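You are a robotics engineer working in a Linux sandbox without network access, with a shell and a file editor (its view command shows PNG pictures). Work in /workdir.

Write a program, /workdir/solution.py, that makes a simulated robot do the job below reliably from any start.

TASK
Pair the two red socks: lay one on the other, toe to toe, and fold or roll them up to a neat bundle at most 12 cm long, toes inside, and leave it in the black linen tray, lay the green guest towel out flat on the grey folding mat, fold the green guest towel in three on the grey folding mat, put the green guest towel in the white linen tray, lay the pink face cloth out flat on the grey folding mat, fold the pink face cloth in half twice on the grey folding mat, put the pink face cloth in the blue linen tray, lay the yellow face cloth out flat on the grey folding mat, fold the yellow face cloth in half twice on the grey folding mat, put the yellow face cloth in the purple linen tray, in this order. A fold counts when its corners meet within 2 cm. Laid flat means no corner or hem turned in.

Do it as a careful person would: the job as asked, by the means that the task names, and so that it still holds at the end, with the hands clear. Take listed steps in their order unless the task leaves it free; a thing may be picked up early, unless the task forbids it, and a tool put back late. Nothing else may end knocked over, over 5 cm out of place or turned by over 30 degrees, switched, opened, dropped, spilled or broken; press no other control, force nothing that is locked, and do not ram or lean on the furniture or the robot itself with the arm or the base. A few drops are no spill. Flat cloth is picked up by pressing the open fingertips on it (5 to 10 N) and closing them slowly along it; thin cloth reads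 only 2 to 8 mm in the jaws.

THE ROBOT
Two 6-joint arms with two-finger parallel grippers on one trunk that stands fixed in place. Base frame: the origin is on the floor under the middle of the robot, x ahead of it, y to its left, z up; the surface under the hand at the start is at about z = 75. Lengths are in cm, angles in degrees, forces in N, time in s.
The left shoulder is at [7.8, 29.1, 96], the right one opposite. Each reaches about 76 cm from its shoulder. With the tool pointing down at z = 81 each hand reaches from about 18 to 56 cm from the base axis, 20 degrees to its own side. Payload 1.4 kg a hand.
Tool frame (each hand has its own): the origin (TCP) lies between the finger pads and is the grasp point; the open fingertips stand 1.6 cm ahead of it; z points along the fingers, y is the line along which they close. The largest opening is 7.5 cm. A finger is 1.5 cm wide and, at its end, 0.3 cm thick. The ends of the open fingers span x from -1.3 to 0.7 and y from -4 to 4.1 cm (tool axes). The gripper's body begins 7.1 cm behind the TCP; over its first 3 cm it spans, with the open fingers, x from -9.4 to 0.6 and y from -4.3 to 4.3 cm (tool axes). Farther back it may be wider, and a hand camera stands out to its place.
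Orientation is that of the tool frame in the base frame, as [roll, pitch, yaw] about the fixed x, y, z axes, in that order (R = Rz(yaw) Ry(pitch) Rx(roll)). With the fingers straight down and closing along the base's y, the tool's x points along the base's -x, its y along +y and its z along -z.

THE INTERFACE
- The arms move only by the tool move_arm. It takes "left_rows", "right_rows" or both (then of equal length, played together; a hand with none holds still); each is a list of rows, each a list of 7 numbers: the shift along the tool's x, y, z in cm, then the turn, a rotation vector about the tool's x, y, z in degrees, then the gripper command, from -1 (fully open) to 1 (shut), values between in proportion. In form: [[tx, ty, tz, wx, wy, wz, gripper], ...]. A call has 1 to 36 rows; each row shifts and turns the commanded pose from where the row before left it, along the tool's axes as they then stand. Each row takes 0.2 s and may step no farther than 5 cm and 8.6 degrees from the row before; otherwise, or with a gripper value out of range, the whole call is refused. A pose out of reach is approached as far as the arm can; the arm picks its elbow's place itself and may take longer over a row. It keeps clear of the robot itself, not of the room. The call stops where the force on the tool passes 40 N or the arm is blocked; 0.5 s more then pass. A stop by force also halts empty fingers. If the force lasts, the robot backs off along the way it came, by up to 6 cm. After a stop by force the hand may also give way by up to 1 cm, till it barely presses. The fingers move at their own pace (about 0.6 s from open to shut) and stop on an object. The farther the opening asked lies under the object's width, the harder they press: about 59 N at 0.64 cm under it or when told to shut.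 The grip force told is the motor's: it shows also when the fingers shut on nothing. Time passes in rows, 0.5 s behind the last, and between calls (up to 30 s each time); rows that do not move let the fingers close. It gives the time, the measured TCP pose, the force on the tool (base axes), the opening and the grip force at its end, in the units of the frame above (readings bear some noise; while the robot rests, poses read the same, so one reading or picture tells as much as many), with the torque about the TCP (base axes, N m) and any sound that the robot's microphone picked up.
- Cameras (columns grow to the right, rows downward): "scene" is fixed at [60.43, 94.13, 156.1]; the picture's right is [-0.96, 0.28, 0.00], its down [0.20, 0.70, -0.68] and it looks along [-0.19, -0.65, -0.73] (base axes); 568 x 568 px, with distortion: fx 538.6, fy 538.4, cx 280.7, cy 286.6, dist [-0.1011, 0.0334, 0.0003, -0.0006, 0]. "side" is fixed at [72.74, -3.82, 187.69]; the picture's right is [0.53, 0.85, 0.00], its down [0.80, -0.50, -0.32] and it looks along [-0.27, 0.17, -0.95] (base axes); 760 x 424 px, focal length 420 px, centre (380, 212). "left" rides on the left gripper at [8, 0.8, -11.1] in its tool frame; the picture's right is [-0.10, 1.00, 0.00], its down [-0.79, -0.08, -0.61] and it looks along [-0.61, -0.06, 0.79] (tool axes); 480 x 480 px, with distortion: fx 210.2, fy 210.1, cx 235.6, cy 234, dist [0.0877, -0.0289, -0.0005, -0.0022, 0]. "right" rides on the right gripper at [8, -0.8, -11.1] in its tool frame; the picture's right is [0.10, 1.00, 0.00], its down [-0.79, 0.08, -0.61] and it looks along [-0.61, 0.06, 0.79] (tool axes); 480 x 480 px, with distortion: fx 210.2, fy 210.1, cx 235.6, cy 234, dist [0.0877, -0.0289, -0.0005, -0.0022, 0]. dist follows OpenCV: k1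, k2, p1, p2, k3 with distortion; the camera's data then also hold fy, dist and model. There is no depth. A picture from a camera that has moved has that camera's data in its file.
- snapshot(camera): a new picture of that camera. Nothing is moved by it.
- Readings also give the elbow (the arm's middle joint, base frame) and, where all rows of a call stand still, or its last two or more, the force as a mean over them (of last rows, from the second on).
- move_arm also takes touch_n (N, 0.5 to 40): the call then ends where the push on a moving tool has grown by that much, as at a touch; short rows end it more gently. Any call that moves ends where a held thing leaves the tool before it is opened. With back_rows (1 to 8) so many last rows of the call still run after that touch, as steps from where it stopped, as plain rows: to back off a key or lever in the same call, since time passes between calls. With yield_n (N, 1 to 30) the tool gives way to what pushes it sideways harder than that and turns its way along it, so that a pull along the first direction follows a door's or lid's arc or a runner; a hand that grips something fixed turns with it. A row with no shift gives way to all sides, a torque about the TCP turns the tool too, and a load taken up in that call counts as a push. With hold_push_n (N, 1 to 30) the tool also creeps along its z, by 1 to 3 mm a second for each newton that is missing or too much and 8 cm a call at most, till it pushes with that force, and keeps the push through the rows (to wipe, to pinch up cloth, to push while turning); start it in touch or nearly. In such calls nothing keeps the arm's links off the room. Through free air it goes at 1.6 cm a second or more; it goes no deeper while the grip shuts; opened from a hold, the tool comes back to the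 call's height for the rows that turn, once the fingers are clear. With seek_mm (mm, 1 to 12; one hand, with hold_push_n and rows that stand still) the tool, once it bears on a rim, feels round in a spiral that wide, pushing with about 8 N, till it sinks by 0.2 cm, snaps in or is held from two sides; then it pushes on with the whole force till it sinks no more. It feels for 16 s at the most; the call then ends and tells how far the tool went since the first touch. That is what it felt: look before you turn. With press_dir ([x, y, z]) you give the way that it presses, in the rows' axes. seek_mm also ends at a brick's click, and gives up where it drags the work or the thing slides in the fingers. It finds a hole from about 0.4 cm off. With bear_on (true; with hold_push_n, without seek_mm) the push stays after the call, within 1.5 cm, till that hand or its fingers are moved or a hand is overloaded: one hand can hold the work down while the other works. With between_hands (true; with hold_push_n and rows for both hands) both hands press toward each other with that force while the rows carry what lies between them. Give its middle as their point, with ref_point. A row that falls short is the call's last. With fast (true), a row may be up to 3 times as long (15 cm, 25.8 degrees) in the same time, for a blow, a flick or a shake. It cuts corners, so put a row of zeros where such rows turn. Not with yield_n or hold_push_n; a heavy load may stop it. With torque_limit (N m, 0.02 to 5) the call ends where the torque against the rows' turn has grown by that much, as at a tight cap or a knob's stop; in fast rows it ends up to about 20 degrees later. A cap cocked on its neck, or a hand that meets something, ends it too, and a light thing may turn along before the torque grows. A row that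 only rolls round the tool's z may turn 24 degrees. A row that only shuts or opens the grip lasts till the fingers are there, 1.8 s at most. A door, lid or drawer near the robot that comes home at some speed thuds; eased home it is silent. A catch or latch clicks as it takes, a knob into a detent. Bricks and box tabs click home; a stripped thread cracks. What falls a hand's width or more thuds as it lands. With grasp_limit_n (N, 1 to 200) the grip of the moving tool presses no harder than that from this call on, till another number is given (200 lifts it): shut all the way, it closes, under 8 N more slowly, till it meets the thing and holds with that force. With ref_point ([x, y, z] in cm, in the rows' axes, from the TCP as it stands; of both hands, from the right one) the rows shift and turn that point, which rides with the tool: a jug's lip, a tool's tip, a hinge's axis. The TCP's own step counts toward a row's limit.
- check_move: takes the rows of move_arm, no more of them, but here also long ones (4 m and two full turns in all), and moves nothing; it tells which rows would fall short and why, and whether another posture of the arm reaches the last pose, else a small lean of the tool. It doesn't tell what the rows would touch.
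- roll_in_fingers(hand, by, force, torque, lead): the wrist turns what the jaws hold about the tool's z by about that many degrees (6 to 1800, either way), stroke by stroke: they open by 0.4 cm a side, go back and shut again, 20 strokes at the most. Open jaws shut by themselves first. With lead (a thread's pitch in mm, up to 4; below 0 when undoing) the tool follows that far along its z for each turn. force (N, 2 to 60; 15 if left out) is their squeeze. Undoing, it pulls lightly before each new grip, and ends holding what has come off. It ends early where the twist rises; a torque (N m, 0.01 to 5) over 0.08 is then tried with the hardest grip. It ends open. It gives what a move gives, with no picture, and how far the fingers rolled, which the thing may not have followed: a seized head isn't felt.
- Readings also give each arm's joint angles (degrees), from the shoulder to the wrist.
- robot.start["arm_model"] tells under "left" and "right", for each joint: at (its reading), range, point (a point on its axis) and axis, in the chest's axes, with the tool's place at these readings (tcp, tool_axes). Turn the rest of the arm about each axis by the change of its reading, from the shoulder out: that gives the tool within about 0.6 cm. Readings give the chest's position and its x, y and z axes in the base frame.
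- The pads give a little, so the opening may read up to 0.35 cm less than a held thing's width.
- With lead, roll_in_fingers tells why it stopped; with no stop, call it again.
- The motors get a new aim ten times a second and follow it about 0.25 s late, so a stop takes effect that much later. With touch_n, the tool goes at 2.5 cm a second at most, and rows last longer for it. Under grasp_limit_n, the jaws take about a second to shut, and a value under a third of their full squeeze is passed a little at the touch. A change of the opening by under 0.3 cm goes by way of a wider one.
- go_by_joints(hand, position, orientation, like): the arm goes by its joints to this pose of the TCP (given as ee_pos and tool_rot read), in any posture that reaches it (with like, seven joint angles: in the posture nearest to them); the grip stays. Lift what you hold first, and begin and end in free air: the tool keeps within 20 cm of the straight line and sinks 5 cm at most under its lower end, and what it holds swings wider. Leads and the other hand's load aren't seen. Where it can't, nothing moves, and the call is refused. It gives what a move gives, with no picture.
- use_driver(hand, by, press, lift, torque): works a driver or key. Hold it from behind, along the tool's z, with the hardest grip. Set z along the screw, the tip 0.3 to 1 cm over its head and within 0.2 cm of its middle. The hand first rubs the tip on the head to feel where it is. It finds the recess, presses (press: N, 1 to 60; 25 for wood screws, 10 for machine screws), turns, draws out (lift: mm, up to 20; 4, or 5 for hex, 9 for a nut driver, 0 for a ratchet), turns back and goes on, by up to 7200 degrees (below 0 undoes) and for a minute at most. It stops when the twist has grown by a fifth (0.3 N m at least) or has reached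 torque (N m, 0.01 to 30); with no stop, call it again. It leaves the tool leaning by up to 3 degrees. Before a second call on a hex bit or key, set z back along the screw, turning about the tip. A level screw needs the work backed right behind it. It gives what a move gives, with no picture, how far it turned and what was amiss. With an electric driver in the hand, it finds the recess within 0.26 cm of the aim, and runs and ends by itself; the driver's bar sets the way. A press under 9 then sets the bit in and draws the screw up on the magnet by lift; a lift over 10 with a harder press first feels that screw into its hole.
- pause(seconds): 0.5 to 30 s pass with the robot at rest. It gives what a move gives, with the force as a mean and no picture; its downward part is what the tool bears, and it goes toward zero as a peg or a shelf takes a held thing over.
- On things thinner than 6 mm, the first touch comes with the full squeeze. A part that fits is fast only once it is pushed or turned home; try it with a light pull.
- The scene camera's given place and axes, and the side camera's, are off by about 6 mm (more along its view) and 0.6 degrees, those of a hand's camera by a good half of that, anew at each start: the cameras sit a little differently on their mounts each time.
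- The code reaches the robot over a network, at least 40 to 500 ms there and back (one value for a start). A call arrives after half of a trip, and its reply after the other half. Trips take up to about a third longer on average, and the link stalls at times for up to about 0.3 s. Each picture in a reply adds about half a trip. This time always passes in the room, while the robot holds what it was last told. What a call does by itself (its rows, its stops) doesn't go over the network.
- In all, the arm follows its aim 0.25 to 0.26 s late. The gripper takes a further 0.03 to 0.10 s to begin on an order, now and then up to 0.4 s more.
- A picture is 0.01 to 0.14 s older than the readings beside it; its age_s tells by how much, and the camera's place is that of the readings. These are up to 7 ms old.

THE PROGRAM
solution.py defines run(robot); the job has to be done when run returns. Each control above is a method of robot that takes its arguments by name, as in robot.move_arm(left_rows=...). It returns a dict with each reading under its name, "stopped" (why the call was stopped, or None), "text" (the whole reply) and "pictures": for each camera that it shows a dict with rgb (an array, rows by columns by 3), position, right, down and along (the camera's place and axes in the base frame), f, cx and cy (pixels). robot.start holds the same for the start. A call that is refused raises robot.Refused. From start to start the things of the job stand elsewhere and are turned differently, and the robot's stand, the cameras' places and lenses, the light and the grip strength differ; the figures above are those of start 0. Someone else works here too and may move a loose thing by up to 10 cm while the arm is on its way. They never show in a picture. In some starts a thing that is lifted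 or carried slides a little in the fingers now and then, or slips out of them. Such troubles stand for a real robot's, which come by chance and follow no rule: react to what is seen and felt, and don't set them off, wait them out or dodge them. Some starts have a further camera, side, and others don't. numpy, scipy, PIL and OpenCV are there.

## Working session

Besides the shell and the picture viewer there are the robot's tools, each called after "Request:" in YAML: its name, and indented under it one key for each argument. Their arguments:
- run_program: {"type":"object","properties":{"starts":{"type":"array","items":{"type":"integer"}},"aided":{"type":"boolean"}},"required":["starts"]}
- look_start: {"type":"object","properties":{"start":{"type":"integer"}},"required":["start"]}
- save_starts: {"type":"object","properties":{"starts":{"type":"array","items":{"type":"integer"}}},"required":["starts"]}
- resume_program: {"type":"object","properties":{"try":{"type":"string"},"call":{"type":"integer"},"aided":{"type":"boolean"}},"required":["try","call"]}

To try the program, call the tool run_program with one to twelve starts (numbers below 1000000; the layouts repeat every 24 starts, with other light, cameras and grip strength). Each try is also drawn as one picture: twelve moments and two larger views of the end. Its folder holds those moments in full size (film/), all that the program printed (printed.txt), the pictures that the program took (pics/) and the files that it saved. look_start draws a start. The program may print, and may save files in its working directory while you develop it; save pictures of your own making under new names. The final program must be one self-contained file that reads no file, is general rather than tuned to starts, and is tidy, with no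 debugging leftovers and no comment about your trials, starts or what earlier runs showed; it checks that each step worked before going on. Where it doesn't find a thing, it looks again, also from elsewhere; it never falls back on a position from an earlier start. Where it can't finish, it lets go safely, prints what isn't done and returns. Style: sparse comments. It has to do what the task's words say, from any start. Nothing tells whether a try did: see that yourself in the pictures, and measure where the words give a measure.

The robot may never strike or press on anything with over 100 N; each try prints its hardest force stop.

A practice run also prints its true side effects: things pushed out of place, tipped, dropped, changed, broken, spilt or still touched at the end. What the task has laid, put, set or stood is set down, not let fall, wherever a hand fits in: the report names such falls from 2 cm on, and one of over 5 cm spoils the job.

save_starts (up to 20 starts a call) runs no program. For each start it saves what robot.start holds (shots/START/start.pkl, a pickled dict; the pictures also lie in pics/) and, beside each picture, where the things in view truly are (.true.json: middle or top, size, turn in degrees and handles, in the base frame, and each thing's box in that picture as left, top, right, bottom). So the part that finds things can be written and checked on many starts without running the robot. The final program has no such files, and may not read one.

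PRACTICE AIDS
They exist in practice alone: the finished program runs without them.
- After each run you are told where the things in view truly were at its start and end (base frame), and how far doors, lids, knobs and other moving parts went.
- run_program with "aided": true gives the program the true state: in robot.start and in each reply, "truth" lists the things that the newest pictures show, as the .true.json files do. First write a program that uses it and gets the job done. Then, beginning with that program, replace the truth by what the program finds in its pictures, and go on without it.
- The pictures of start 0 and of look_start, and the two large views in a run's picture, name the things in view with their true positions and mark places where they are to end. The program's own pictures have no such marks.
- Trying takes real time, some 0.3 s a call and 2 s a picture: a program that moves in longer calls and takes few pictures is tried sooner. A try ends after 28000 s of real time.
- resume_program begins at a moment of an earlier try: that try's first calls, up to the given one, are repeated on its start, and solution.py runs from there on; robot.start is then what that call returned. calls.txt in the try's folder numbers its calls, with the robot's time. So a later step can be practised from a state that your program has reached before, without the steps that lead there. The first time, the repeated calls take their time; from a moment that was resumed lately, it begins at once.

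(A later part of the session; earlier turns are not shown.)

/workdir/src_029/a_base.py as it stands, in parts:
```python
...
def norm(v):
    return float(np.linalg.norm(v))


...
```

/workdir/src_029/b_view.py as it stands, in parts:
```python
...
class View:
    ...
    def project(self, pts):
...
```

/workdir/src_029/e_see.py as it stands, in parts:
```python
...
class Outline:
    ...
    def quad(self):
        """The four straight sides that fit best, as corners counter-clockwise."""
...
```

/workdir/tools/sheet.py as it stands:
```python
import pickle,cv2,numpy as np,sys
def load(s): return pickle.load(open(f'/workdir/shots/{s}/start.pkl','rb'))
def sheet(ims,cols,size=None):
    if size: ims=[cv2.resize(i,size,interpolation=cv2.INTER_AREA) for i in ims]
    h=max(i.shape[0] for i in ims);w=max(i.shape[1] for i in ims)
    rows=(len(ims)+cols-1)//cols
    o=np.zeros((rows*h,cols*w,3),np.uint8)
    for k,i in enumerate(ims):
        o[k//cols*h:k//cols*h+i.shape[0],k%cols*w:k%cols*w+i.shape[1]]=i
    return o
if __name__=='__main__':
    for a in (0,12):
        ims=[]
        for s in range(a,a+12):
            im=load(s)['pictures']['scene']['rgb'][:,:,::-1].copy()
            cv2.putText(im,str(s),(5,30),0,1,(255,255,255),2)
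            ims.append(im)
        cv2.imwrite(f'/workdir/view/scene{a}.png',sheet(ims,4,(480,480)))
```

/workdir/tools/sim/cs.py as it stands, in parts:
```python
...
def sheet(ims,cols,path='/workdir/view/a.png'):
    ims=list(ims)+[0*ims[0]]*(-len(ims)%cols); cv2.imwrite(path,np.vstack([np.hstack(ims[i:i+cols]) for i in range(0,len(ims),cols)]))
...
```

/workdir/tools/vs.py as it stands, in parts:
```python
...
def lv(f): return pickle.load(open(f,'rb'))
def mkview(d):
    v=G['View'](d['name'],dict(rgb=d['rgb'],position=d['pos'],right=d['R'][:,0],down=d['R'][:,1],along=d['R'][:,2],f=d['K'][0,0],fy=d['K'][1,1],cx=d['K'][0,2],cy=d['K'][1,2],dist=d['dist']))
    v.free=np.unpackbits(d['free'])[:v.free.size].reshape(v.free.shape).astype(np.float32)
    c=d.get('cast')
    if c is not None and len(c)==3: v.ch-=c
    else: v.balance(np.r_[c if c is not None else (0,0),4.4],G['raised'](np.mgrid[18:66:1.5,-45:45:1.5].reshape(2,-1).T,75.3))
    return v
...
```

```bash
cd /workdir; for p in 020 021 022 023 024 025 026 027 028; do echo == $p; grep -E 'NOTE (quarter|stowed)|PLAN stow|handle|TRACK|shut|slid|down|!' runs/${p}_start74/say.txt | awk '/PLAN stow/{p=1} p' | sed -E 's/^\[#([0-9]+) [0-9]+\/[0-9]+\]/\1/' | cut -c1-170 | head -14; done; cat src/x_t.py mkx.sh
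```

```text
== 020
34 PLAN stow 0.91 ['left'] [1.0,0.0] {'cbite': 4.6,'sdip': 8.0,'ahead': 0.0,'by': 'any'}
37 down [34.7,-4.7,77.2] [1.4,2.8,8.0]
38 shut [32.6,-4.5,76.6] [1.9,1.3,4.6] 1.16 5.0
38 TRACK shut spread 3.2 [[-8.6,5.5,0.6],[-8.8,4.2,1.6],[-8.7,6.0,-0.4],[-7.8,6.8,0.1]]
42 TRACK hang spread 4.4 [[-0.4,8.2,-5.9],[-3.5,6.5,-7.1],[-0.1,7.3,-9.2],[0.3,8.5,-6.0]]
43 TRACK laid spread 3.4 [[-7.6,6.6,2.3],[-9.1,5.3,2.1],[-9.5,6.4,-0.4],[-7.2,7.0,2.1]]
47 NOTE stowed True [13.4,11.0,12.3,12.6] misfit 1.47 off 1.29 err 2.69 0.25 80.4 [[38.9,38.7,79.1],[37.3,37.4,79.0],[37.1,38.5,76.4],[39.3,39.2,78.9]]
47 TRACK stowed spread 3.4 [[0.8,0.2,3.7],[-0.9,-1.0,3.6],[-1.1,0.0,1.0],[1.1,0.8,3.5]]
== 021
28 PLAN stow 0.11 ['left'] [-0.0,1.0] {'cbite': 4.6,'sdip': 8.0,'by': 'any'}
31 down [28.7,-12.1,77.1] [-0.6,5.4,9.7]
32 shut [28.3,-14.1,76.6] [-0.8,3.2,4.3] 1.63 7.5
32 TRACK shut spread 2.8 [[-6.0,-8.8,-0.5],[-5.3,-8.8,-1.0],[-6.1,-7.4,0.8],[-4.9,-9.8,0.1]]
36 TRACK hang spread 5.1 [[-5.9,-1.5,-10.4],[-5.6,-0.3,-12.0],[-6.0,-1.9,-7.2],[-4.0,-1.9,-10.4]]
37 TRACK laid spread 6.5 [[-5.9,-9.0,-1.2],[-5.4,-3.8,-1.4],[-5.9,-7.6,0.8],[-3.7,-9.8,0.4]]
41 NOTE stowed False [12.3,13.0,13.2,10.4] misfit 1.97 off 1.8 err 6.24 0.24 80.3 [[38.2,26.0,75.8],[38.7,30.3,75.7],[38.1,26.6,78.0],[40.4,24.3,77.3]]
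41 TRACK stowed spread 6.4 [[-0.6,-0.8,0.4],[-0.1,3.5,0.3],[-0.8,-0.2,2.6],[1.6,-2.5,1.9]]
== 022
28 PLAN stow 8.49 ['right'] [0.1,-1.0] {'sbite': 3.5,'sdip': 8.0}
31    ! stopped in row 4 (right hand): the force on the tool passed its limit at 40 N (the readings are from after the stop); the commanded pose is now the measured one
34 PLAN stow 8.49 ['right'] [0.1,-1.0] {'sbite': 3.5,'sdip': 8.0}
37 down [28.2,-21.8,77.4] [3.5,-6.7,19.4]
38 shut [27.9,-20.0,76.8] [0.6,-2.4,5.1] 1.31 6.7
38 TRACK shut spread 3.4 [[-5.2,-2.1,-0.2],[-4.3,-2.2,-0.8],[-5.9,-0.2,1.4],[-4.6,-2.2,1.5]]
42 TRACK hang spread 12.9 [[-5.2,1.9,-2.5],[-4.1,1.0,-13.2],[-5.4,2.6,-0.5],[-5.5,0.5,-1.3]]
43 TRACK laid spread 6.5 [[-5.0,0.0,-2.4],[-4.4,6.0,-0.2],[-6.2,1.4,-0.6],[-5.8,-0.3,-0.8]]
51 NOTE stowed True [12.3,12.2,12.9,11.9] misfit 1.21 off 0.67 err 7.33 0.26 80.4 [[39.5,28.2,76.1],[40.1,34.6,77.8],[38.1,29.3,77.4],[38.7,27.4,77.2]]
51 TRACK stowed spread 7.4 [[0.4,-1.7,0.7],[1.0,4.7,2.4],[-1.0,-0.6,2.0],[-0.4,-2.5,1.8]]
== 023
41 PLAN stow 1.11 ['left'] [-0.7,0.7] {'cbite': 5.0,'sdip': 9.0}
44 down [25.5,-3.9,79.6] [-1.6,6.0,22.1]
45 shut [26.9,-4.7,77.1] [-1.2,4.4,6.5] 0.68 9.2
45 TRACK shut spread 3.6 [[-1.8,-0.3,1.0],[0.1,1.2,0.6],[-0.8,0.3,-0.8],[-3.0,2.4,-0.8]]
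49 TRACK hang spread 23.5 [[-1.7,-1.3,0.6],[-0.7,0.6,1.4],[-13.5,-7.2,-15.9],[-13.0,-8.3,-16.5]]
50 TRACK laid spread 20.2 [[-1.0,-1.3,1.0],[-0.4,0.4,1.3],[-5.9,-17.5,-1.3],[-5.2,-19.1,-1.3]]
56 NOTE stowed False [21.7,13.1,23.1,11.1] misfit 1.97 off 10.85 err 22.56 0.48 79.5 [[38.3,37.0,76.7],[38.8,38.0,75.8],[35.4,17.2,75.7],[36.1,15.6,75.7]]
56 TRACK stowed spread 22.6 [[1.1,10.0,1.3],[1.6,11.0,0.4],[-1.8,-9.7,0.3],[-1.0,-11.3,0.3]]
== 024
54 PLAN stow 0.1 ['left'] [-0.0,1.0] {'cbite': 5.0,'sdip': 9.0,'by': 'any'}
57 down [29.2,-7.3,77.3] [0.3,-0.3,0.7]
58    ! stopped in row 9 (left hand): the force on the tool passed its limit at 40 N (the readings are from after the stop); the commanded pose is now the measured one
58 shut [29.1,-7.9,76.8] [0.2,-0.1,0.7] 3.74 0.1
61 PLAN stow 0.12 ['left'] [-0.0,1.0] {'cbite': 5.0,'sdip': 9.0,'by': 'any','squeeze': 9.0}
64 down [29.6,-7.6,77.5] [-1.6,-0.3,-0.7]
65 shut [29.2,-10.2,76.3] [-1.1,4.3,6.3] 1.33 6.5
65 TRACK shut spread 3.6 [[-4.8,3.7,2.1],[-5.3,2.4,2.7],[-6.3,2.9,-0.7],[-5.5,3.8,1.3]]
69 TRACK hang spread 5.6 [[-5.9,0.9,3.3],[-5.8,-1.7,2.8],[-6.4,3.1,-0.1],[-6.6,0.8,2.4]]
70 TRACK laid spread 5.9 [[-5.8,1.4,3.0],[-5.7,-0.7,3.3],[-6.1,2.9,-1.3],[-6.3,2.2,2.1]]
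74 NOTE stowed True [12.5,12.0,11.3,13.1] misfit 0.51 off 0.93 err 1.65 0.26 78.9 [[38.4,36.4,77.3],[38.0,34.8,78.2],[38.0,35.6,75.7],[37.7,36.4,77.0]]
74 TRACK stowed spread 2.6 [[0.4,0.6,1.9],[-0.0,-1.0,2.8],[-0.0,-0.2,0.3],[-0.3,0.6,1.6]]
== 025
4 PLAN stow 0.11 ['left'] [-0.0,1.0] {'lip': 1.0,'sgap': 6.0}
7 down [29.2,-6.9,77.8] [-0.3,0.3,0.9]
8 slid [-0.5,-3.1,0.1] [-0.5,5.0,6.0]
8 TRACK slid spread 2.8 [[-5.0,4.7,-1.2],[-5.3,3.3,0.4],[-6.3,2.8,-2.2],[-5.8,4.3,-1.3]]
10 shut [29.0,-10.1,77.6] [-0.0,0.3,0.3] 1.56 6.8
10 TRACK shut spread 4.4 [[-4.0,4.3,-0.6],[-5.7,2.5,2.1],[-6.1,2.9,-2.0],[-4.9,3.9,-2.0]]
14 TRACK hang spread 6.5 [[-4.6,3.0,2.8],[-6.0,-1.6,3.1],[-6.4,3.6,-0.6],[-4.9,4.2,0.3]]
15 TRACK laid spread 5.3 [[-4.6,3.7,1.9],[-5.9,0.6,3.4],[-6.6,2.7,-1.4],[-5.3,3.5,-0.9]]
23 NOTE stowed True [13.8,13.6,11.9,11.7] misfit 1.12 off 1.58 err 2.13 0.28 79.1 [[38.5,37.9,76.7],[38.0,36.1,78.1],[37.1,36.3,75.7],[37.6,37.2,76.7]]
23 TRACK stowed spread 2.6 [[0.7,1.0,1.3],[0.2,-0.8,2.7],[-0.7,-0.6,0.3],[-0.2,0.3,1.3]]
== 026
== 027
== 028
OPT={28:dict(pdip=-3.0),}
def trial(f,tap):
    run=int(os.getcwd().split('/')[-1][:3]); tap.use_oracle=6; tap.P.update(corners=0,extra=0); tap.P.update(OPT[run]); f.L=LINENS[2]; P=tap.P; tap.cap=700
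    size=np.divide(f.L.size,2); o=f.inspect(f.L,rectangle(vec(29,-12),0,(13,13)),size,4,'again'); tap.plan['colour']='yellow'
    q=o.quad(); c=q[corner_facing(q,toward(135))]; out=unit(c-q.mean(0))
    spot=Spot(c-out*3.6,heading(out),30,4.2,4,P['pdip']-3,push=3.0)
    cost,grips=cheapest([f.plan_pinch({h:spot}) for h in HANDS])
    ok=f.pinch(o,grips); tap.track('shut',*grips)
    if ok: f.drape(grips,f.L.diagonal)
    f.lay_out(f.L,True)
#!/bin/bash
cd /workdir; python3 - <<'P'
import glob,zlib,base64,os
open('src/x_states.py','w').write('STATES=%r\n'%{int(os.path.basename(f)[:-4]):base64.b64encode(zlib.compress(open(f,'rb').read())).decode() for f in glob.glob('states/*.pkl')})
P
./build.sh a_base b_view c_world d_rig e_see f_hands g_cloth h_fold i_socks j_job dev x_states x_base ${1:-x_t}
```

```bash
cd /workdir; cat > /tmp/third.py <<'E'
import json,glob,numpy as np,sys
np.set_printoptions(precision=1,suppress=True,linewidth=200)
for f in sorted(glob.glob('runs/%s_start*/res.jsonl'%sys.argv[1])):
    R=[json.loads(l) for l in open(f)]
    for i,r in enumerate(R):
        if r['what']=='third' and r['C']:
            w=np.array(r['way']); q0=np.array(r['q0']); C0=np.array(r['C0'])[:,:2]; C=np.array(r['C'])[:,:2]; q=np.array(r['quad'])
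            p=np.array([1.,0])
            def pair(P,sel):
                P=P[sel]; return P[np.argsort(P@p)]@w
            o=np.argsort(C0@w); s0=np.argsort(q0@w); s=np.argsort(q@w); base=(q0[s0[:2]]@w).mean()
            e=[x for x in R[max(0,i-3):i] if x['what']=='ended']
            E=np.array(e[-1]['C'])[:,:2] if e else C
            print(r['no'],'k',r['k'],'crease1',pair(q0,s0[:2])-base,'flap',pair(C0,o[:2])-base,'end',pair(C0,o[2:])-base,'| held: flap',pair(E,o[:2])-base,'end',pair(E,o[2:])-base,'| cr1',pair(q,s[:2])-base,'end',pair(C,o[2:])-base,'flap',pair(C,o[:2])-base,'cr2',pair(q,s[2:])-base,'err',r['err'],'top',r['top'])
E
python3 /tmp/third.py 030
```

```text
100 k 52 crease1 [-0.4  0.4] flap [11.  12.4] end [26.5 26.8] | held: flap [10.8  8.4] end [3.1 4.2] | cr1 [-0.2  1.1] end [3.7 5.1] flap [11.2  8. ] cr2 [12. 11.] err 4.588 top 80.7
100 k 80 crease1 [-0.2  0.2] flap [12.3 12.7] end [25.8 26.1] | held: flap [7.8 8.2] end [2.  3.6] | cr1 [-0.5 -1.2] end [-0.9 -1.1] flap [10.1  8.5] cr2 [11.9 12.1] err 3.901 top 78.6
101 k 43 crease1 [-0.1  0.1] flap [0.1 0. ] end [14.4 13.1] | held: flap [7.8 7.8] end [20.1 19.4] | cr1 [7.8 8.2] end [20.4 19.6] flap [7.9 8.2] cr2 [21.9 21.4] err 1.927 top 78.0
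101 k 84 crease1 [ 0.4 -0.4] flap [12.3 13. ] end [25.5 26.4] | held: flap [10.9 10.4] end [5.6 4.9] | cr1 [ 3.4 -0.4] end [2.9 0.1] flap [12.1 10.8] cr2 [15.7 12.7] err 4.912 top 78.8
101 k 114 crease1 [-0.4  0.4] flap [11.8 13.1] end [25.3 26.5] | held: flap [6.  7.5] end [2.6 4.1] | cr1 [-3.2 -3.3] end [-4.2 -2.8] flap [6.1 7.5] cr2 [ 9.5 11. ] err 4.132 top 78.8
101 k 154 crease1 [-0.2  0.2] flap [12.7 13.7] end [25.1 26.3] | held: flap [5.9 7.7] end [1.3 4.3] | cr1 [-0.1  0.9] end [0.6 4.7] flap [6.1 7.8] cr2 [10.2 11.4] err 4.804 top 80.0
108 k 71 crease1 [-0.  0.] flap [12.1 12.1] end [25.9 26.4] | held: flap [10.3 10.6] end [1.7 4.4] | cr1 [-0.6 -0.1] end [-0.   0.5] flap [11.4 11.2] cr2 [12.5 12.1] err 1.423 top 78.4
108 k 107 crease1 [-0.1  0.1] flap [12.2 12.4] end [25.7 26.8] | held: flap [6.4 7.5] end [ 1.4 17.5] | cr1 [-0.1  0.6] end [ 6.5 17.5] flap [6.6 7.7] cr2 [16.5 17.4] err 9.953 top 80.2
108 k 129 crease1 [-0.  0.] flap [11.6 12.9] end [26.2 27. ] | held: flap [10.2 12.5] end [3.9 3.9] | cr1 [ 0.5 -0.4] end [1.9 1.6] flap [11.6 12.5] cr2 [13.7 13.4] err 2.27 top 79.2
109 k 96 crease1 [-0.1  0.1] flap [12.4 12.5] end [26. 26.] | held: flap [10.8 10.9] end [1.8 3.4] | cr1 [-0.4  0.3] end [0.2 0.5] flap [11.1 11.4] cr2 [12.1 12.5] err 1.886 top 78.4
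113 k 41 crease1 [-0.3  0.3] flap [0.2 0.4] end [14.2 13.9] | held: flap [13.2 14.6] end [23.8 23.9] | cr1 [13.  14.3] end [23.9 24.1] flap [13.3 14.5] cr2 [27.8 27.5] err 4.108 top 78.2
118 k 55 crease1 [-0.3  0.3] flap [12.6 13.1] end [25.7 25.6] | held: flap [10.2  9. ] end [1.7 4. ] | cr1 [-1.   0.1] end [0.1 0.7] flap [10.6  9.3] cr2 [11.3 12.5] err 3.828 top 79.3
96 k 52 crease1 [-0.7  0.7] flap [11.3 14.5] end [25.8 25.9] | held: flap [9.8 8.4] end [1.6 4.2] | cr1 [-0.5  1.5] end [-0.4  5.4] flap [10.3  8.7] cr2 [11.4 12. ] err 4.143 top 80.0
96 k 98 crease1 [-0.5  0.5] flap [11.  13.6] end [25.7 26.1] | held: flap [11.2  9.9] end [2.6 4.2] | cr1 [-0.3  1.1] end [0.8 1.8] flap [11.6 10.7] cr2 [12.4 13.4] err 3.0 top 78.8
96 k 132 crease1 [-0.3  0.3] flap [11.4 13.1] end [26.3 26.2] | held: flap [11.5  8.9] end [2.5 3.8] | cr1 [ 0.1 -0. ] end [0.5 0.1] flap [12. 10.] cr2 [12.8 12.5] err 2.912 top 78.5
98 k 45 crease1 [-0.6  0.6] flap [11.  12.3] end [26.9 27.1] | held: flap [11.4 12.6] end [1.3 4.9] | cr1 [-0.9 -0.2] end [-0.8  1.2] flap [11.4 12.6] cr2 [12.6 13.6] err 2.06 top 79.2
98 k 91 crease1 [-0.4  0.4] flap [11.6 12.1] end [27.7 27.3] | held: flap [11.5 10. ] end [2.4 3.9] | cr1 [-1.2 -1.4] end [-0.9 -0.6] flap [11.5 10.1] cr2 [12.8 13.3] err 3.582 top 78.6
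98 k 154 crease1 [-0.1  0.1] flap [12. 12.] end [26.7 26.8] | held: flap [12.1 10.5] end [2.5 4.1] | cr1 [-0.1  0.5] end [1.1 1.6] flap [11.7 11.4] cr2 [13.7 13.7] err 3.228 top 78.6
```

```bash
cd /workdir; cat > /tmp/quart.py <<'E'
import json,glob,numpy as np,sys
np.set_printoptions(precision=1,suppress=True,linewidth=220,floatmode='fixed',sign=' ')
rows=[]
for f in sorted(glob.glob('runs/%s_start*/res.jsonl'%sys.argv[1])):
    R=[json.loads(l) for l in open(f)]
    for i,r in enumerate(R):
        if r['what']=='half' and r['C']:
            C0=np.array(r['C0'])[:,:2]; C=np.array(r['C'])[:,:2]; w=np.array(r['way']); s=np.array([-w[1],w[0]])
            o=np.argsort(C0@w); st=o[:2][np.argsort(-C0[o[:2]]@s)]; mv=o[2:][np.argsort(-C0[o[2:]]@s)]
            L1,L4,L2,L3=st[0],st[1],mv[0],mv[1]; B=np.array([w,s]).T
            h=(C[L2]-C[L1])@B,(C[L3]-C[L4])@B
            nx=[x for x in R[i+1:i+8] if x['what'] in('quarter','half','flat')]
            txt='%3d k%3d tuck %.1f sh %.1f | L2-L1 %s L3-L4 %s'%(r['no'],r['k'],r['V']['tuck'],r['V']['short'],h[0],h[1])
            if nx and nx[0]['what']=='quarter' and nx[0]['err']<6:
                n=nx[0]; Q=np.array(n['C']); D=(Q[:,:2]-Q[L1,:2])@B
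                txt+=' | in %.1f wide %.1f past %.1f | L2 %s L3 %s L4 %s z %s err %.1f'%(n['V']['inset'],n['V']['wide'],n['V']['past'],D[L2],D[L3],D[L4],Q[[L3,L4],2]-75.3,n['err'])
                rows.append(np.r_[h[0],h[1],n['V']['inset'],n['V']['wide'],n['V']['past'],D[L2],D[L3],D[L4]])
            print(txt)
rows=np.array(rows); np.set_printoptions(precision=2); print(rows.mean(0)); print(rows.std(0))
E
python3 /tmp/quart.py 030
```

```text
100 k112 tuck 1.0 sh 0.3 | L2-L1 [ 0.6  0.5] L3-L4 [-0.8  0.9] | in 2.2 wide 0.3 past 0.4 | L2 [-0.3  0.8] L3 [ 0.1  0.4] L4 [ 0.3 -1.0] z [ 2.0  2.4] err 1.9
100 k153 tuck 1.0 sh 0.0 | L2-L1 [ 0.1  0.5] L3-L4 [-1.6  1.3] | in 2.2 wide 0.9 past 0.4 | L2 [-0.2  0.5] L3 [-0.6  0.7] L4 [ 0.5 -0.9] z [ 1.8  2.4] err 1.9
104 k 29 tuck 1.0 sh 0.3 | L2-L1 [-0.1  0.8] L3-L4 [-1.0  1.1] | in 2.2 wide 0.9 past 0.9 | L2 [-0.2  1.0] L3 [-0.3  2.8] L4 [ 0.7  1.5] z [ 1.1  2.4] err 2.8
104 k 54 tuck 1.0 sh 0.0 | L2-L1 [-0.3  0.5] L3-L4 [-0.9  0.8] | in 3.2 wide 0.3 past 0.4 | L2 [-0.5  0.6] L3 [-0.4  1.4] L4 [ 0.0 -0.1] z [ 1.5  2.2] err 1.6
104 k 81 tuck 1.0 sh 0.3 | L2-L1 [ 0.2  0.3] L3-L4 [ 0.0  1.0] | in 2.2 wide 0.3 past 0.4 | L2 [ 0.2  0.3] L3 [ 0.2  0.7] L4 [ 0.2 -2.2] z [ 1.7  2.0] err 2.9
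104 k113 tuck 1.3 sh 0.0 | L2-L1 [-1.7  1.0] L3-L4 [-2.6  2.1]
104 k126 tuck 1.0 sh 0.0 | L2-L1 [ 0.2  0.8] L3-L4 [-1.9  1.7]
104 k153 tuck 1.3 sh 0.0 | L2-L1 [ 0.0  1.5] L3-L4 [-1.4  2.1]
104 k163 tuck 1.3 sh 0.3 | L2-L1 [ 0.1  0.9] L3-L4 [-0.2  1.5] | in 3.2 wide 0.9 past 0.9 | L2 [ 0.3  1.5] L3 [-1.3  2.5] L4 [-1.2  2.2] z [ 0.7  1.8] err 2.9
108 k162 tuck 1.0 sh 0.0 | L2-L1 [-1.0  0.5] L3-L4 [-1.7  2.4]
109 k117 tuck 1.3 sh 0.0 | L2-L1 [-0.8  1.1] L3-L4 [-0.1  1.8] | in 2.2 wide 0.9 past 0.4 | L2 [-0.8  1.3] L3 [-1.7  1.0] L4 [-1.7 -0.4] z [ 1.5  2.9] err 2.0
113 k 70 tuck 1.0 sh 0.0 | L2-L1 [ 0.7  0.6] L3-L4 [ 0.1  1.6] | in 2.2 wide 0.9 past 0.4 | L2 [ 0.5  0.8] L3 [-1.2  1.4] L4 [-1.0 -0.2] z [ 0.7  1.9] err 1.8
113 k102 tuck 1.0 sh 0.3 | L2-L1 [ 1.7  0.1] L3-L4 [-0.9  1.4] | in 3.2 wide 0.3 past 0.4 | L2 [ 1.7  0.5] L3 [-1.2 -0.0] L4 [-0.8 -1.0] z [ 0.6  2.1] err 2.9
113 k124 tuck 1.0 sh 0.3 | L2-L1 [ 0.7  1.1] L3-L4 [-1.9  1.3] | in 3.2 wide 0.3 past 0.4 | L2 [ 0.5  1.3] L3 [-0.4  1.5] L4 [ 1.3  0.6] z [ 1.9  2.2] err 1.9
113 k168 tuck 1.0 sh 0.3 | L2-L1 [-0.4 -0.2] L3-L4 [-2.0  1.6]
115 k 27 tuck 1.3 sh 0.3 | L2-L1 [-0.0 -0.3] L3-L4 [-0.8  1.0]
115 k 49 tuck 1.0 sh 0.0 | L2-L1 [-1.0  0.6] L3-L4 [ 0.4  0.6] | in 2.2 wide 0.3 past 0.9 | L2 [-1.1  0.5] L3 [-1.5  2.0] L4 [-2.2 -0.5] z [ 0.3  2.1] err 2.5
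115 k 70 tuck 1.3 sh 0.3 | L2-L1 [ 0.7  0.8] L3-L4 [-1.3  1.1] | in 2.2 wide 0.9 past 0.4 | L2 [ 0.0  0.8] L3 [-1.5  0.8] L4 [-0.9 -0.2] z [ 0.8  2.7] err 1.7
115 k 98 tuck 1.3 sh 0.3 | L2-L1 [ 0.2  0.5] L3-L4 [ 0.1  1.0] | in 3.2 wide 0.3 past 0.4 | L2 [-0.1  0.5] L3 [ 0.8 -0.5] L4 [ 0.3 -1.9] z [ 1.9  3.0] err 2.4
115 k128 tuck 1.0 sh 0.0 | L2-L1 [-0.2  0.2] L3-L4 [-0.6  1.5] | in 2.2 wide 0.9 past 0.4 | L2 [-0.5  0.7] L3 [-3.2  0.1] L4 [-2.5 -1.0] z [ 0.5  2.3] err 3.2
115 k150 tuck 1.3 sh 0.3 | L2-L1 [ 0.3  0.5] L3-L4 [ 0.3  1.9] | in 3.2 wide 0.9 past 0.9 | L2 [ 0.3  0.5] L3 [-2.0  1.3] L4 [-1.2 -0.4] z [ 0.3  1.9] err 2.4
115 k183 tuck 1.0 sh 0.3 | L2-L1 [ 1.0  0.9] L3-L4 [-0.1  1.5] | in 2.2 wide 0.9 past 0.9 | L2 [ 0.8  0.9] L3 [-0.9  0.9] L4 [-1.3 -0.5] z [ 1.3  1.7] err 2.5
115 k205 tuck 1.3 sh 0.3 | L2-L1 [-0.2  0.3] L3-L4 [-0.7  1.7] | in 2.2 wide 0.3 past 0.4 | L2 [-0.3  0.5] L3 [-1.6 -0.0] L4 [-1.3 -1.4] z [ 1.8  2.1] err 2.2
118 k 82 tuck 1.0 sh 0.0 | L2-L1 [ 0.3  0.6] L3-L4 [-2.1  1.1] | in 2.2 wide 0.9 past 0.4 | L2 [-0.6  0.2] L3 [-1.4  0.5] L4 [ 0.7 -1.2] z [ 3.0  2.8] err 2.7
118 k109 tuck 1.3 sh 0.3 | L2-L1 [-0.2  1.3] L3-L4 [-1.9  1.6]
118 k119 tuck 1.3 sh 0.3 | L2-L1 [ 0.1  0.9] L3-L4 [-0.6  1.8] | in 3.2 wide 0.9 past 0.9 | L2 [-0.0  0.8] L3 [-1.5  0.6] L4 [-0.7 -0.5] z [ 0.3  2.0] err 1.6
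118 k147 tuck 1.3 sh 0.3 | L2-L1 [ 0.3  1.0] L3-L4 [-1.4  1.2]
118 k183 tuck 1.0 sh 0.0 | L2-L1 [-0.1  0.8] L3-L4 [ 0.3  1.0] | in 2.2 wide 0.3 past 0.4 | L2 [-0.0  1.0] L3 [-0.7  0.7] L4 [-1.2 -0.3] z [ 1.6  2.7] err 1.8
 96 k156 tuck 1.3 sh 0.0 | L2-L1 [ 0.0  0.6] L3-L4 [-1.1  1.7] | in 2.2 wide 0.3 past 0.4 | L2 [-0.2  0.6] L3 [ 0.3  0.7] L4 [ 1.1 -0.9] z [ 2.1  2.4] err 2.0
 96 k191 tuck 1.3 sh 0.3 | L2-L1 [ 0.5  1.6] L3-L4 [-0.3  1.9]
 99 k 32 tuck 1.3 sh 0.0 | L2-L1 [ 0.6  0.7] L3-L4 [-1.4  1.5] | in 3.2 wide 0.3 past 0.4 | L2 [ 0.2  0.7] L3 [ 0.0  1.2] L4 [ 2.0 -0.4] z [ 1.5  2.3] err 2.5
 99 k 62 tuck 1.0 sh 0.0 | L2-L1 [-0.1  1.1] L3-L4 [-1.4  1.6] | in 2.2 wide 0.9 past 0.4 | L2 [-0.1  1.1] L3 [-0.6  1.3] L4 [ 0.9  0.1] z [ 2.2  2.4] err 1.9
 99 k 94 tuck 1.3 sh 0.3 | L2-L1 [ 0.8  1.2] L3-L4 [-1.8  1.6]
 99 k127 tuck 1.0 sh 0.3 | L2-L1 [ 1.1  0.9] L3-L4 [-1.1  1.5] | in 2.2 wide 0.9 past 0.4 | L2 [ 0.7  0.9] L3 [-0.6  0.2] L4 [ 0.5 -1.1] z [ 1.7  2.1] err 2.0
 99 k163 tuck 1.0 sh 0.3 | L2-L1 [-0.7  0.7] L3-L4 [-1.9  1.2] | in 2.2 wide 0.3 past 0.4 | L2 [-0.7  0.7] L3 [-0.9  0.7] L4 [ 0.7 -1.1] z [ 1.9  2.2] err 2.4
[ 0.20  0.66 -0.73  1.34  2.52  0.61  0.52 -0.02  0.76 -0.89  0.91 -0.28 -0.51]
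[ 0.60  0.27  0.73  0.34  0.47  0.30  0.21  0.58  0.31  0.84  0.76  1.14  0.92]
```

```bash
cd /workdir; cat > /tmp/q2.py <<'E'
import json,glob,numpy as np,sys
np.set_printoptions(precision=1,suppress=True,linewidth=240,floatmode='fixed',sign=' ')
A={'left':[],'right':[]}
for f in sorted(glob.glob('runs/%s_start*/res.jsonl'%sys.argv[1])):
    R=[json.loads(l) for l in open(f)]
    for i,r in enumerate(R):
        if r['what']=='half' and r['C']:
            C0=np.array(r['C0'])[:,:2]; C=np.array(r['C'])[:,:2]; w=np.array(r['way']); s=np.array([-w[1],w[0]]); q0=np.array(r['q0'])
            o=np.argsort(C0@w); st=o[:2][np.argsort(-C0[o[:2]]@s)]; mv=o[2:][np.argsort(-C0[o[2:]]@s)]; B=np.array([w,s]).T
            e=[x for x in R[max(0,i-3):i] if x['what']=='ended'][-1]; E=np.array(e['C'])
            for j,h in enumerate(('left','right')):
                p=[x for x in R[max(0,i-8):i] if x['what']=='pinch' and x['hand']==h][-1]
                d=[x for x in R[max(0,i-8):i] if x['what']=='drift' and x['hand']==h][-1]
                tip=np.array(e['tips'][h]); S,M=st[j],mv[j]; pt,ends,out=r['grips'][h]
                qs=q0[np.linalg.norm(q0-C0[S],axis=1).argmin()]; qm=q0[np.linalg.norm(q0-C0[M],axis=1).argmin()]
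                seen=np.array(d['seen'] or [0,0])
                A[h].append(np.r_[(C0[S]-qs)@B,(C0[M]-qm)@B,(np.array(p['tip'][:2])-pt)@B,(tip[:2]-ends-seen)@B,(C[S]-C0[S]-seen)@B,(E[M,:2]-tip[:2])@B,E[M,2]-tip[2],(C[M]-tip[:2])@B,(C[M]-C[S])@B-[r['V']['short'],r['V']['tuck']],(out+180)%360-180,p['lean'],p['gap']])
print('stat-quad(2) mov-quad(2) pinch-point(2) tip-goal(2) drift-seen(2) held-tip(3) final-tip(2) err(2) out lean gap')
for h in A:
    a=np.array(A[h]); print(h); print(a[:14]); print('mean',a.mean(0)); print('sd  ',a.std(0)); print('corr x',np.array([np.corrcoef(a[:,k],a[:,15])[0,1] for k in range(a.shape[1])]))
E
python3 /tmp/q2.py 030
```

```text
stat-quad(2) mov-quad(2) pinch-point(2) tip-goal(2) drift-seen(2) held-tip(3) final-tip(2) err(2) out lean gap
left
[[ 0.1 -0.6 -0.5 -0.2 -0.3 -0.6 -0.0  0.2  0.3  1.0  0.6  2.1  0.3 -1.9  2.3  0.3 -0.5  8.9 14.5  0.5]
 [-0.4 -0.1 -0.5  0.1  0.2 -0.2  0.1 -0.2  0.4  0.2  0.4  1.8 -0.2 -2.5  2.5  0.1 -0.5 10.4 14.5  0.5]
 [-0.1 -0.0 -0.2 -0.1  0.3 -0.2  0.1 -0.0  0.6  0.4  0.5  1.9  0.0 -2.6  2.8 -0.4 -0.2 11.7 14.5  0.7]
 [ 0.2  0.4 -0.3 -0.4 -0.1 -0.2 -0.1  0.1  0.3  0.1  0.6  1.8  0.2 -2.3  2.4 -0.3 -0.5  8.0 21.4  0.5]
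 [-0.4  0.1 -0.2  0.2  0.4  0.3 -0.1 -0.0  0.6  0.3  0.0  0.5  1.6 -2.3  2.4 -0.1 -0.7  1.0 21.4  0.4]
 [-0.0  0.3  0.2 -0.2  0.7  0.1 -0.3 -0.2  0.1 -0.2  0.4  1.3  0.6 -3.9  2.6 -1.7 -0.3 11.6 21.4  0.7]
 [-0.4 -0.0 -0.1  0.2  0.2  0.2 -0.1  0.0  0.3  0.3  0.6  1.7  0.6 -2.4  2.7  0.2 -0.2 13.7 14.5  0.5]
 [ 0.1  0.1  0.0  0.3  0.3  0.3 -0.2 -0.0 -0.0 -0.1  0.5  1.9 -0.1 -2.4  2.8  0.0  0.2 14.6 14.5  0.6]
 [ 0.3 -0.0 -0.0 -0.1  0.2  0.2 -0.1 -0.1  0.3  0.1  0.1  0.8  2.1 -2.1  2.4 -0.2 -0.4 11.7 14.5  0.6]
 [ 0.6 -0.4 -0.5  0.1  0.1  0.2 -0.0  0.2  0.3  0.3  0.3  1.2 -0.2 -2.8  1.5 -1.0 -0.5  1.3  8.1  0.7]
 [ 0.3 -0.1 -0.3 -0.1 -0.0 -0.0 -0.1  0.1  0.3  0.3  0.4  1.9  0.1 -2.8  2.5 -0.8 -0.2 10.8 14.5  0.6]
 [ 0.3 -0.6 -0.2  0.1  0.5 -0.1  0.1 -0.1  0.4  0.5  0.4  0.5 -0.0 -1.3  2.1  0.7 -0.4 34.3 37.2  0.4]
 [-0.2 -0.1 -0.9 -0.3  0.4 -0.4  0.1  0.1  0.0  0.0 -0.7 -0.3  1.6 -1.5  1.6  1.4 -0.9 44.4 41.2  0.4]
 [-0.3 -0.1 -0.5  0.2  0.4 -0.2  0.5 -0.5 -0.1 -0.2  0.3 -0.2 -0.4 -3.1  3.0  0.4  0.1 43.0 41.2  0.5]]
mean [-0.1 -0.2 -0.3  0.0  0.2 -0.0 -0.0 -0.1  0.2  0.2  0.3  1.3  0.5 -2.5  2.3 -0.1 -0.4 13.6 17.1  0.5]
sd   [  0.3   0.3   0.3   0.4   0.2   0.3   0.2   0.2   0.2   0.2   0.3   0.6   0.8   0.6   0.5   0.6   0.4  10.1  11.7   0.1]
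corr x [-0.4 -0.0 -0.1  0.1  0.0 -0.0  0.2  0.2  0.2 -0.0 -0.1 -0.0 -0.0  0.8  0.0  1.0  0.1  0.4  0.3 -0.3]
right
[[ -0.0   0.8  -0.5   0.1   0.6  -0.1  -0.7  -0.1   0.5  -0.1   0.3  -1.8   1.4  -2.6  -2.0  -1.1  -0.1 -11.1   8.1   0.9]
 [ -0.4   0.2  -0.4   0.0   0.2   0.0  -0.2   0.2   0.3   0.1  -0.5   0.6  -0.3  -4.1  -2.1  -1.6   0.3 -59.6  27.3   0.5]
 [ -0.3   0.6  -0.5  -0.1   0.4   0.0  -0.2  -0.1   0.2  -0.2   0.1  -1.7   0.2  -3.7  -2.0  -1.3   0.1  -8.3   4.0   0.5]
 [ -0.1   1.4  -0.5  -0.6   0.3   0.0  -0.3   0.1   0.1  -0.9  -0.1  -1.7   2.3  -3.1  -2.5  -0.9  -0.2 -12.0   4.0   0.3]
 [ -0.7   0.4  -0.2  -0.4   0.4  -0.2   0.0   0.0   0.2  -0.0   0.4  -1.9   0.1  -3.2  -2.3  -0.3   0.0 -19.0   4.0   0.6]
 [ -0.6   0.5  -0.4  -0.6   0.4  -0.2  -0.2  -0.0   0.1  -0.4   0.2  -1.9   0.3  -5.5  -1.6  -2.6   0.8  -8.4   4.0   0.6]
 [ -0.2   0.3  -0.4  -0.1   0.5  -0.1  -0.4   0.0   0.2  -0.2   0.1  -1.4   0.0  -4.1  -1.7  -1.9   0.7  -6.3   8.1   0.5]
 [ -0.5   0.2  -0.4  -0.2   0.5  -0.2  -0.4  -0.1   0.2  -0.2   0.0  -1.3   0.1  -4.0  -1.8  -1.4   0.8  -5.4   8.1   0.5]
 [ -0.4   0.3  -0.3  -0.4   0.8  -0.0  -0.3   0.1   0.2  -0.2  -0.1  -1.3   1.9  -3.1  -2.4  -0.5   0.2  -8.3   8.1   0.8]
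 [  1.5   0.5  -0.0   0.2   0.0  -0.0  -0.0   0.2  -0.3  -1.1   0.8  -1.8   0.2  -2.7  -2.2  -1.7   1.4 -18.7   8.1   0.6]
 [ -0.2   0.6  -0.6  -0.0   0.2  -0.1  -0.2   0.2   0.3  -0.4   0.2  -1.5   0.0  -2.2  -2.1  -0.1   0.5  -9.2   8.1   0.5]
 [ -0.4   0.2  -0.3   0.2   0.1  -0.1  -0.0   0.2   0.2   0.1   0.5  -1.5   0.0  -2.7  -1.9   0.1   0.6  -5.7   4.0   0.5]
 [  0.1   0.5  -0.4   0.2  -0.1  -0.1  -0.1   0.2   0.4   0.1   0.4  -1.5   0.2  -3.3  -1.8  -1.2   0.4 -10.6   4.0   0.7]
 [  0.5   1.0  -0.3   0.2   0.1  -0.1  -0.2   0.3   0.3  -0.4   0.5  -1.4   0.1  -3.6  -2.0  -2.2   0.3 -12.0   4.0   0.6]]
mean [ -0.0   0.4  -0.2  -0.0   0.3  -0.0  -0.2   0.1   0.3  -0.3   0.4  -1.5   0.4  -3.3  -2.3  -1.1   0.3 -13.1   9.9   0.6]
sd   [  0.4   0.4   0.4   0.3   0.2   0.2   0.2   0.2   0.3   0.3   0.5   0.5   0.8   1.0   0.5   0.8   0.4  12.2   7.3   0.2]
corr x [-0.0 -0.4  0.3  0.3  0.1  0.4  0.3 -0.2  0.3  0.1  0.3 -0.1  0.1  0.8 -0.4  1.0 -0.3 -0.0  0.3 -0.1]
```

```bash
cd /workdir; cat tools/vs.py; cat /tmp/top.py; cat src/b_view.py | sed -n 1,75p; ls runs/030_start99/v | grep corner | head -20
```

```text
"""vs.py COLS SIZE globs...: sheet of kept views; TOP=half (cm) draws them from above around the outline"""
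import pickle,glob,sys,cv2,numpy as np,os
sys.path.insert(0,'/workdir/tools')
from sheet import sheet
G={}
exec(''.join(open(f'/workdir/src/{n}.py').read()+'\n' for n in 'a_base b_view c_world d_rig e_see'.split()),G)
def lv(f): return pickle.load(open(f,'rb'))
def mkview(d):
    v=G['View'](d['name'],dict(rgb=d['rgb'],position=d['pos'],right=d['R'][:,0],down=d['R'][:,1],along=d['R'][:,2],f=d['K'][0,0],fy=d['K'][1,1],cx=d['K'][0,2],cy=d['K'][1,2],dist=d['dist']))
    v.free=np.unpackbits(d['free'])[:v.free.size].reshape(v.free.shape).astype(np.float32)
    c=d.get('cast')
    if c is not None and len(c)==3: v.ch-=c
    else: v.balance(np.r_[c if c is not None else (0,0),4.4],G['raised'](np.mgrid[18:66:1.5,-45:45:1.5].reshape(2,-1).T,75.3))
    return v
def top(views,centre,half,size,z=75.7):
    g=np.indices((size,size)).transpose(1,2,0)*(2*half/(size-1)); grid=G['raised'](centre+half-g,z)
    out=np.zeros((size,size,3),np.uint8); best=np.zeros((size,size))
    for v in views:
        uv=v.project(grid); w=(G['sample'](np.ones_like(v.free),uv)>0.99)*(0.01+(G['sample'](v.free,uv)>0.99))*(v.K[0,0]*(v.pos[2]-z)/((grid-v.pos)**2).sum(-1))
        im=cv2.remap(v.rgb,uv.astype(np.float32),None,cv2.INTER_CUBIC); m=w>best; out[m]=im[m][:,::-1]; best=np.maximum(best,w)
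    return out,lambda p:tuple(np.round((centre+half-np.array(p)[:2])[::-1]*(size-1)/(2*half)).astype(int).tolist())
def pic(f,size=None,half=None):
    d=lv(f)
    if half and d['pts']:
        P=np.concatenate(d['pts']); c=(P.max(0)+P.min(0))/2
        im,px=top([mkview(v) for v in d['views']],c,half,size)
        if os.environ.get('GAM'): im=(255*(im/255.)**0.6).astype(np.uint8)
        col=os.path.basename(f)[4:-4]
        if 'grey folding mat' in d['T'] and not os.environ.get('PLAIN'):
            off=d['mat'][:2]-np.array(d['T']['grey folding mat']['top'][:2])
            for n,t in d['T'].items():
                if n.startswith(col) and 'own_corners' in t:
                    for k,p in enumerate(t['own_corners']): cv2.circle(im,px(np.array(p[:2])+off),3,[(255,0,0),(0,0,0),(255,255,255),(255,0,255)][k],1)
    else:
        im=d['views'][0]['rgb'][:,:,::-1].copy()
        if d['views'][0]['name']!='scene': im=im[::-1,::-1].copy()
        if size: im=cv2.resize(im,(size,size),interpolation=cv2.INTER_AREA)
    cv2.putText(im,f.split('/')[-3].split('_start')[-1]+' '+os.path.basename(f)[:-4]+' #%d'%d['n'],(4,14),0,0.45,(0,255,255),1)
    return im
if __name__=='__main__':
    fs=[f for p in sys.argv[3:] for f in sorted(glob.glob('/workdir/runs/'+p+('' if p.endswith('.pkl') else '.pkl')))]
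    cv2.imwrite('/workdir/view/a.png',sheet([pic(f,int(sys.argv[2]),float(os.environ.get('TOP',0))) for f in fs],int(sys.argv[1]))); print(len(fs))
def top_corner(view, colour, quad, k, z, LEVEL=0.5, THR=0.62, LEN=45):
    """Where the top layer ends at corner k, by the shadows under its hems; and how rumpled it lies there."""
    axes, cell, margin = np.array([unit(quad[(k + s) % 4] - quad[k]) for s in (1, -1)]), 0.1, 12
    grid = quad[k] + cell * (np.indices((115, 115)).transpose(1, 2, 0) - margin) @ axes
    uv = view.project(raised(grid, z))
    shade = sample(np.log(view.rgb.sum(2, dtype=np.float32) + 12), uv)
    off = likeness(sample(view.ch, uv), colour) < 0.2
    runs, lines = [], 0
    for axis in (0, 1):
        dark = ndimage.gaussian_filter(shade, np.roll((1.5, 2.5), axis), order=np.roll((2, 0), axis))
        noise = np.median(np.abs(dark[~off])) * 1.5
        edge = np.maximum(np.clip(dark / (LEVEL*0.01+3*noise) , 0, 1), off).astype(np.float32)
        edge = ndimage.maximum_filter1d(edge, 3, axis)
        lines = np.maximum(lines, edge)
        best = 0
        for slope in np.arange(-0.3, 0.31, 0.05):
            ray = cv2.line(np.zeros((2 * LEN + 1,) * 2, np.float32), (LEN, LEN), (2 * LEN, LEN + round(slope * LEN)), 1.0)
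            best = np.maximum(best, cv2.filter2D(edge, -1, (ray.T if axis else ray) / ray.sum()))
        runs.append(best)
    score = np.minimum(*runs)[:62, :62]
    depth = np.indices(score.shape).sum(0)
    i, j = np.unravel_index(np.argmax((score > THR) * (depth + 25 * score)), score.shape)
    ripple = float((lines[i + 8:i + 45, j + 8:j + 45] > 0.9).mean())
    return grid[i, j], ripple, (shade, lines, i, j)
# ---------------------------------------------------------------- pictures

TABLE_Z, MAT_Z, RIM_Z = 75.0, 75.3, 78.0
MAT_SIZE = (34.0, 43.0)

# log(R/G), log(B/G) against the grey of the mat
TINTS = {"grey": (0.0, 0.0), "wood": (0.17, -0.30), "red": (0.85, -0.10), "green": (-0.36, -0.30),
         "pink": (0.43, 0.05), "yellow": (0.17, -0.76), "blue": (-0.28, 0.27), "purple": (0.21, 0.43)}
TINT_NAMES = list(TINTS)
TINT_TABLE = np.array(list(TINTS.values()), np.float32)
CLOTH_COLOURS = ("red", "green", "pink", "yellow")
# how well a log brightness, taken against the mat's, suits each kind of grey
GREYS = {"black": ((-0.45, -0.1), (1, -1)), "white": ((-1.0, -0.4, 0.0, 0.4), (-1, 0, 0.3, 1)),
         "grey": ((-0.7, -0.4, 0.25, 0.5), (-0.6, 1, 1, -0.6))}

# outlines of the two open fingers about their tips, in the left camera's picture
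FINGER_OUTLINES = (((-23.6, 33.6), (-7.6, 10.8), (0, 0), (3.6, 4.8), (5, 17), (4.8, 40)),
                   ((-0.8, 37.6), (-2.8, 7.6), (0, 0), (7.2, 7.6), (17, 23.6), (33, 36)))
FINGERTIPS = np.array([[0.75, -3.92, 1.6], [0.75, 3.92, 1.6]])


def sample(img, uv, outside=0.0):
    uv = np.asarray(uv, np.float32)
    flat = uv if uv.ndim == 3 else uv.reshape(1, -1, 2)
    out = cv2.remap(img, flat, None, cv2.INTER_LINEAR, borderValue=(outside,) * 4)
    return out.reshape(uv.shape[:-1] + img.shape[2:])


def nearest_tint(ch):
    d = ((ch[..., None, :2] - TINT_TABLE) ** 2).sum(-1)
    return d.argmin(-1), np.sqrt(d.min(-1))


class View:
    """A picture with its camera; R's columns are the picture's right, down and along."""

    def __init__(self, name, pic):
        self.name, self.rgb = name, np.ascontiguousarray(pic["rgb"])
        self.pos = np.array(pic["position"], float)
        u, _, vt = np.linalg.svd(np.array([pic["right"], pic["down"], pic["along"]], float).T)
        self.R = u @ vt
        self.K = np.array([[pic["f"], 0, pic["cx"]], [0, pic.get("fy", pic["f"]), pic["cy"]], [0, 0, 1]], float)
        self.dist = np.array(pic.get("dist", np.zeros(5)), float)
        a = np.log(cv2.GaussianBlur(self.rgb.astype(np.float32), (0, 0), 0.7) + 4)
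        self.ch = np.dstack([a[..., 0] - a[..., 1], a[..., 2] - a[..., 1], a[..., 1]])
        self.free = np.ones(self.rgb.shape[:2], np.float32)

    def project(self, pts):
        c = (np.asarray(pts, float) - self.pos) @ self.R
        depth = np.maximum(c[..., 2], 1e-3)
        x, y = c[..., 0] / depth, c[..., 1] / depth
        r2 = x * x + y * y
        k1, k2, p1, p2, k3 = self.dist
        f = 1 + r2 * (k1 + r2 * (k2 + r2 * k3))
        u = self.K[0, 0] * (x * f + 2 * p1 * x * y + p2 * (r2 + 2 * x * x)) + self.K[0, 2]
        v = self.K[1, 1] * (y * f + p1 * (r2 + 2 * y * y) + 2 * p2 * x * y) + self.K[1, 2]
        return np.where((r2 < 2.6)[..., None], np.stack([u, v], -1), -1e4)

    def ideal(self, uv):
        n = cv2.undistortPoints(np.asarray(uv, float).reshape(-1, 1, 2), self.K, self.dist).reshape(-1, 2)
        return np.c_[n, np.ones(len(n))]

    def on_plane(self, uv, z):
        d = self.ideal(uv) @ self.R.T
        return self.pos + d * ((z - self.pos[2]) / np.minimum(d[:, 2], -1e-3))[:, None]

    def balance(self, cast, places, first=False):
        """Takes colour cast and exposure out, judged by the mat and the wood around it; returns them."""
        uv = self.project(places)
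        s = sample(self.ch, uv)[sample(self.free, uv) > 0.99]
        s = s[s[:, 2] > 3.5]
        if first and len(s):
            shifts = np.mgrid[-0.3:0.31:0.03, -0.45:0.46:0.03].reshape(2, -1).T
            shares = [(spatial.distance.cdist(cast[:2] + shifts + tint, s[:, :2]) < 0.06).mean(1) for tint in TINT_TABLE[:2]]
            cast = cast + at(shifts[(np.sqrt(shares).sum(0) - 0.5 * np.linalg.norm(shifts, axis=1)).argmax()], 0)
033_corner.pkl
034_corner.pkl
063_corner.pkl
064_corner.pkl
069_corner.pkl
077_corner.pkl
128_corner.pkl
129_corner.pkl
134_corner.pkl
142_corner.pkl
164_corner.pkl
165_corner.pkl
```

```bash
cd /workdir; cat > /tmp/cl.py <<'E'
import sys; sys.path.insert(0,'/workdir/tools')
from vs import *
import json
ims=[]; kind=sys.argv[1]; n0,n1=int(sys.argv[2]),int(sys.argv[3]); items=[]
for f in sorted(glob.glob('/workdir/runs/030_start*/res.jsonl')):
    for r in map(json.loads,open(f)):
        if r['what']==kind and r['err'] and r['err']<6:
            p=os.path.dirname(f)+'/v/%03d_corner.pkl'%(r['k']+1)
            if os.path.exists(p): items.append((p,r))
print(len(items))
for p,r in items[n0:n1]:
    d=lv(p); v=mkview(d['views'][0]); C=np.array(r['C']); c=v.project(C.mean(0)[None])[0]
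    S=5.0; M=np.array([[-S,0,190+S*c[0]],[0,-S,190+S*c[1]]]); im=cv2.warpAffine(v.rgb,M,(380,380),flags=cv2.INTER_CUBIC)[:,:,::-1].copy()
    for k,(u,z) in enumerate(zip(v.project(C),C[:,2])): cv2.circle(im,tuple(np.round(M@np.r_[u,1]).astype(int).tolist()),3,[(255,0,0),(0,160,0),(0,0,255),(0,0,0)][int((C[:,2]<z).sum())],-1)
    cv2.putText(im,'%d k%d err %.1f d %.0f'%(r['no'],r['k'],r['err'],np.linalg.norm(v.pos-C.mean(0))),(4,14),0,0.45,(0,255,255),1); ims.append(im)
cv2.imwrite('/workdir/view/a.png',sheet(ims,4))
E
python3 /tmp/cl.py quarter 0 12
```

```text
13
```

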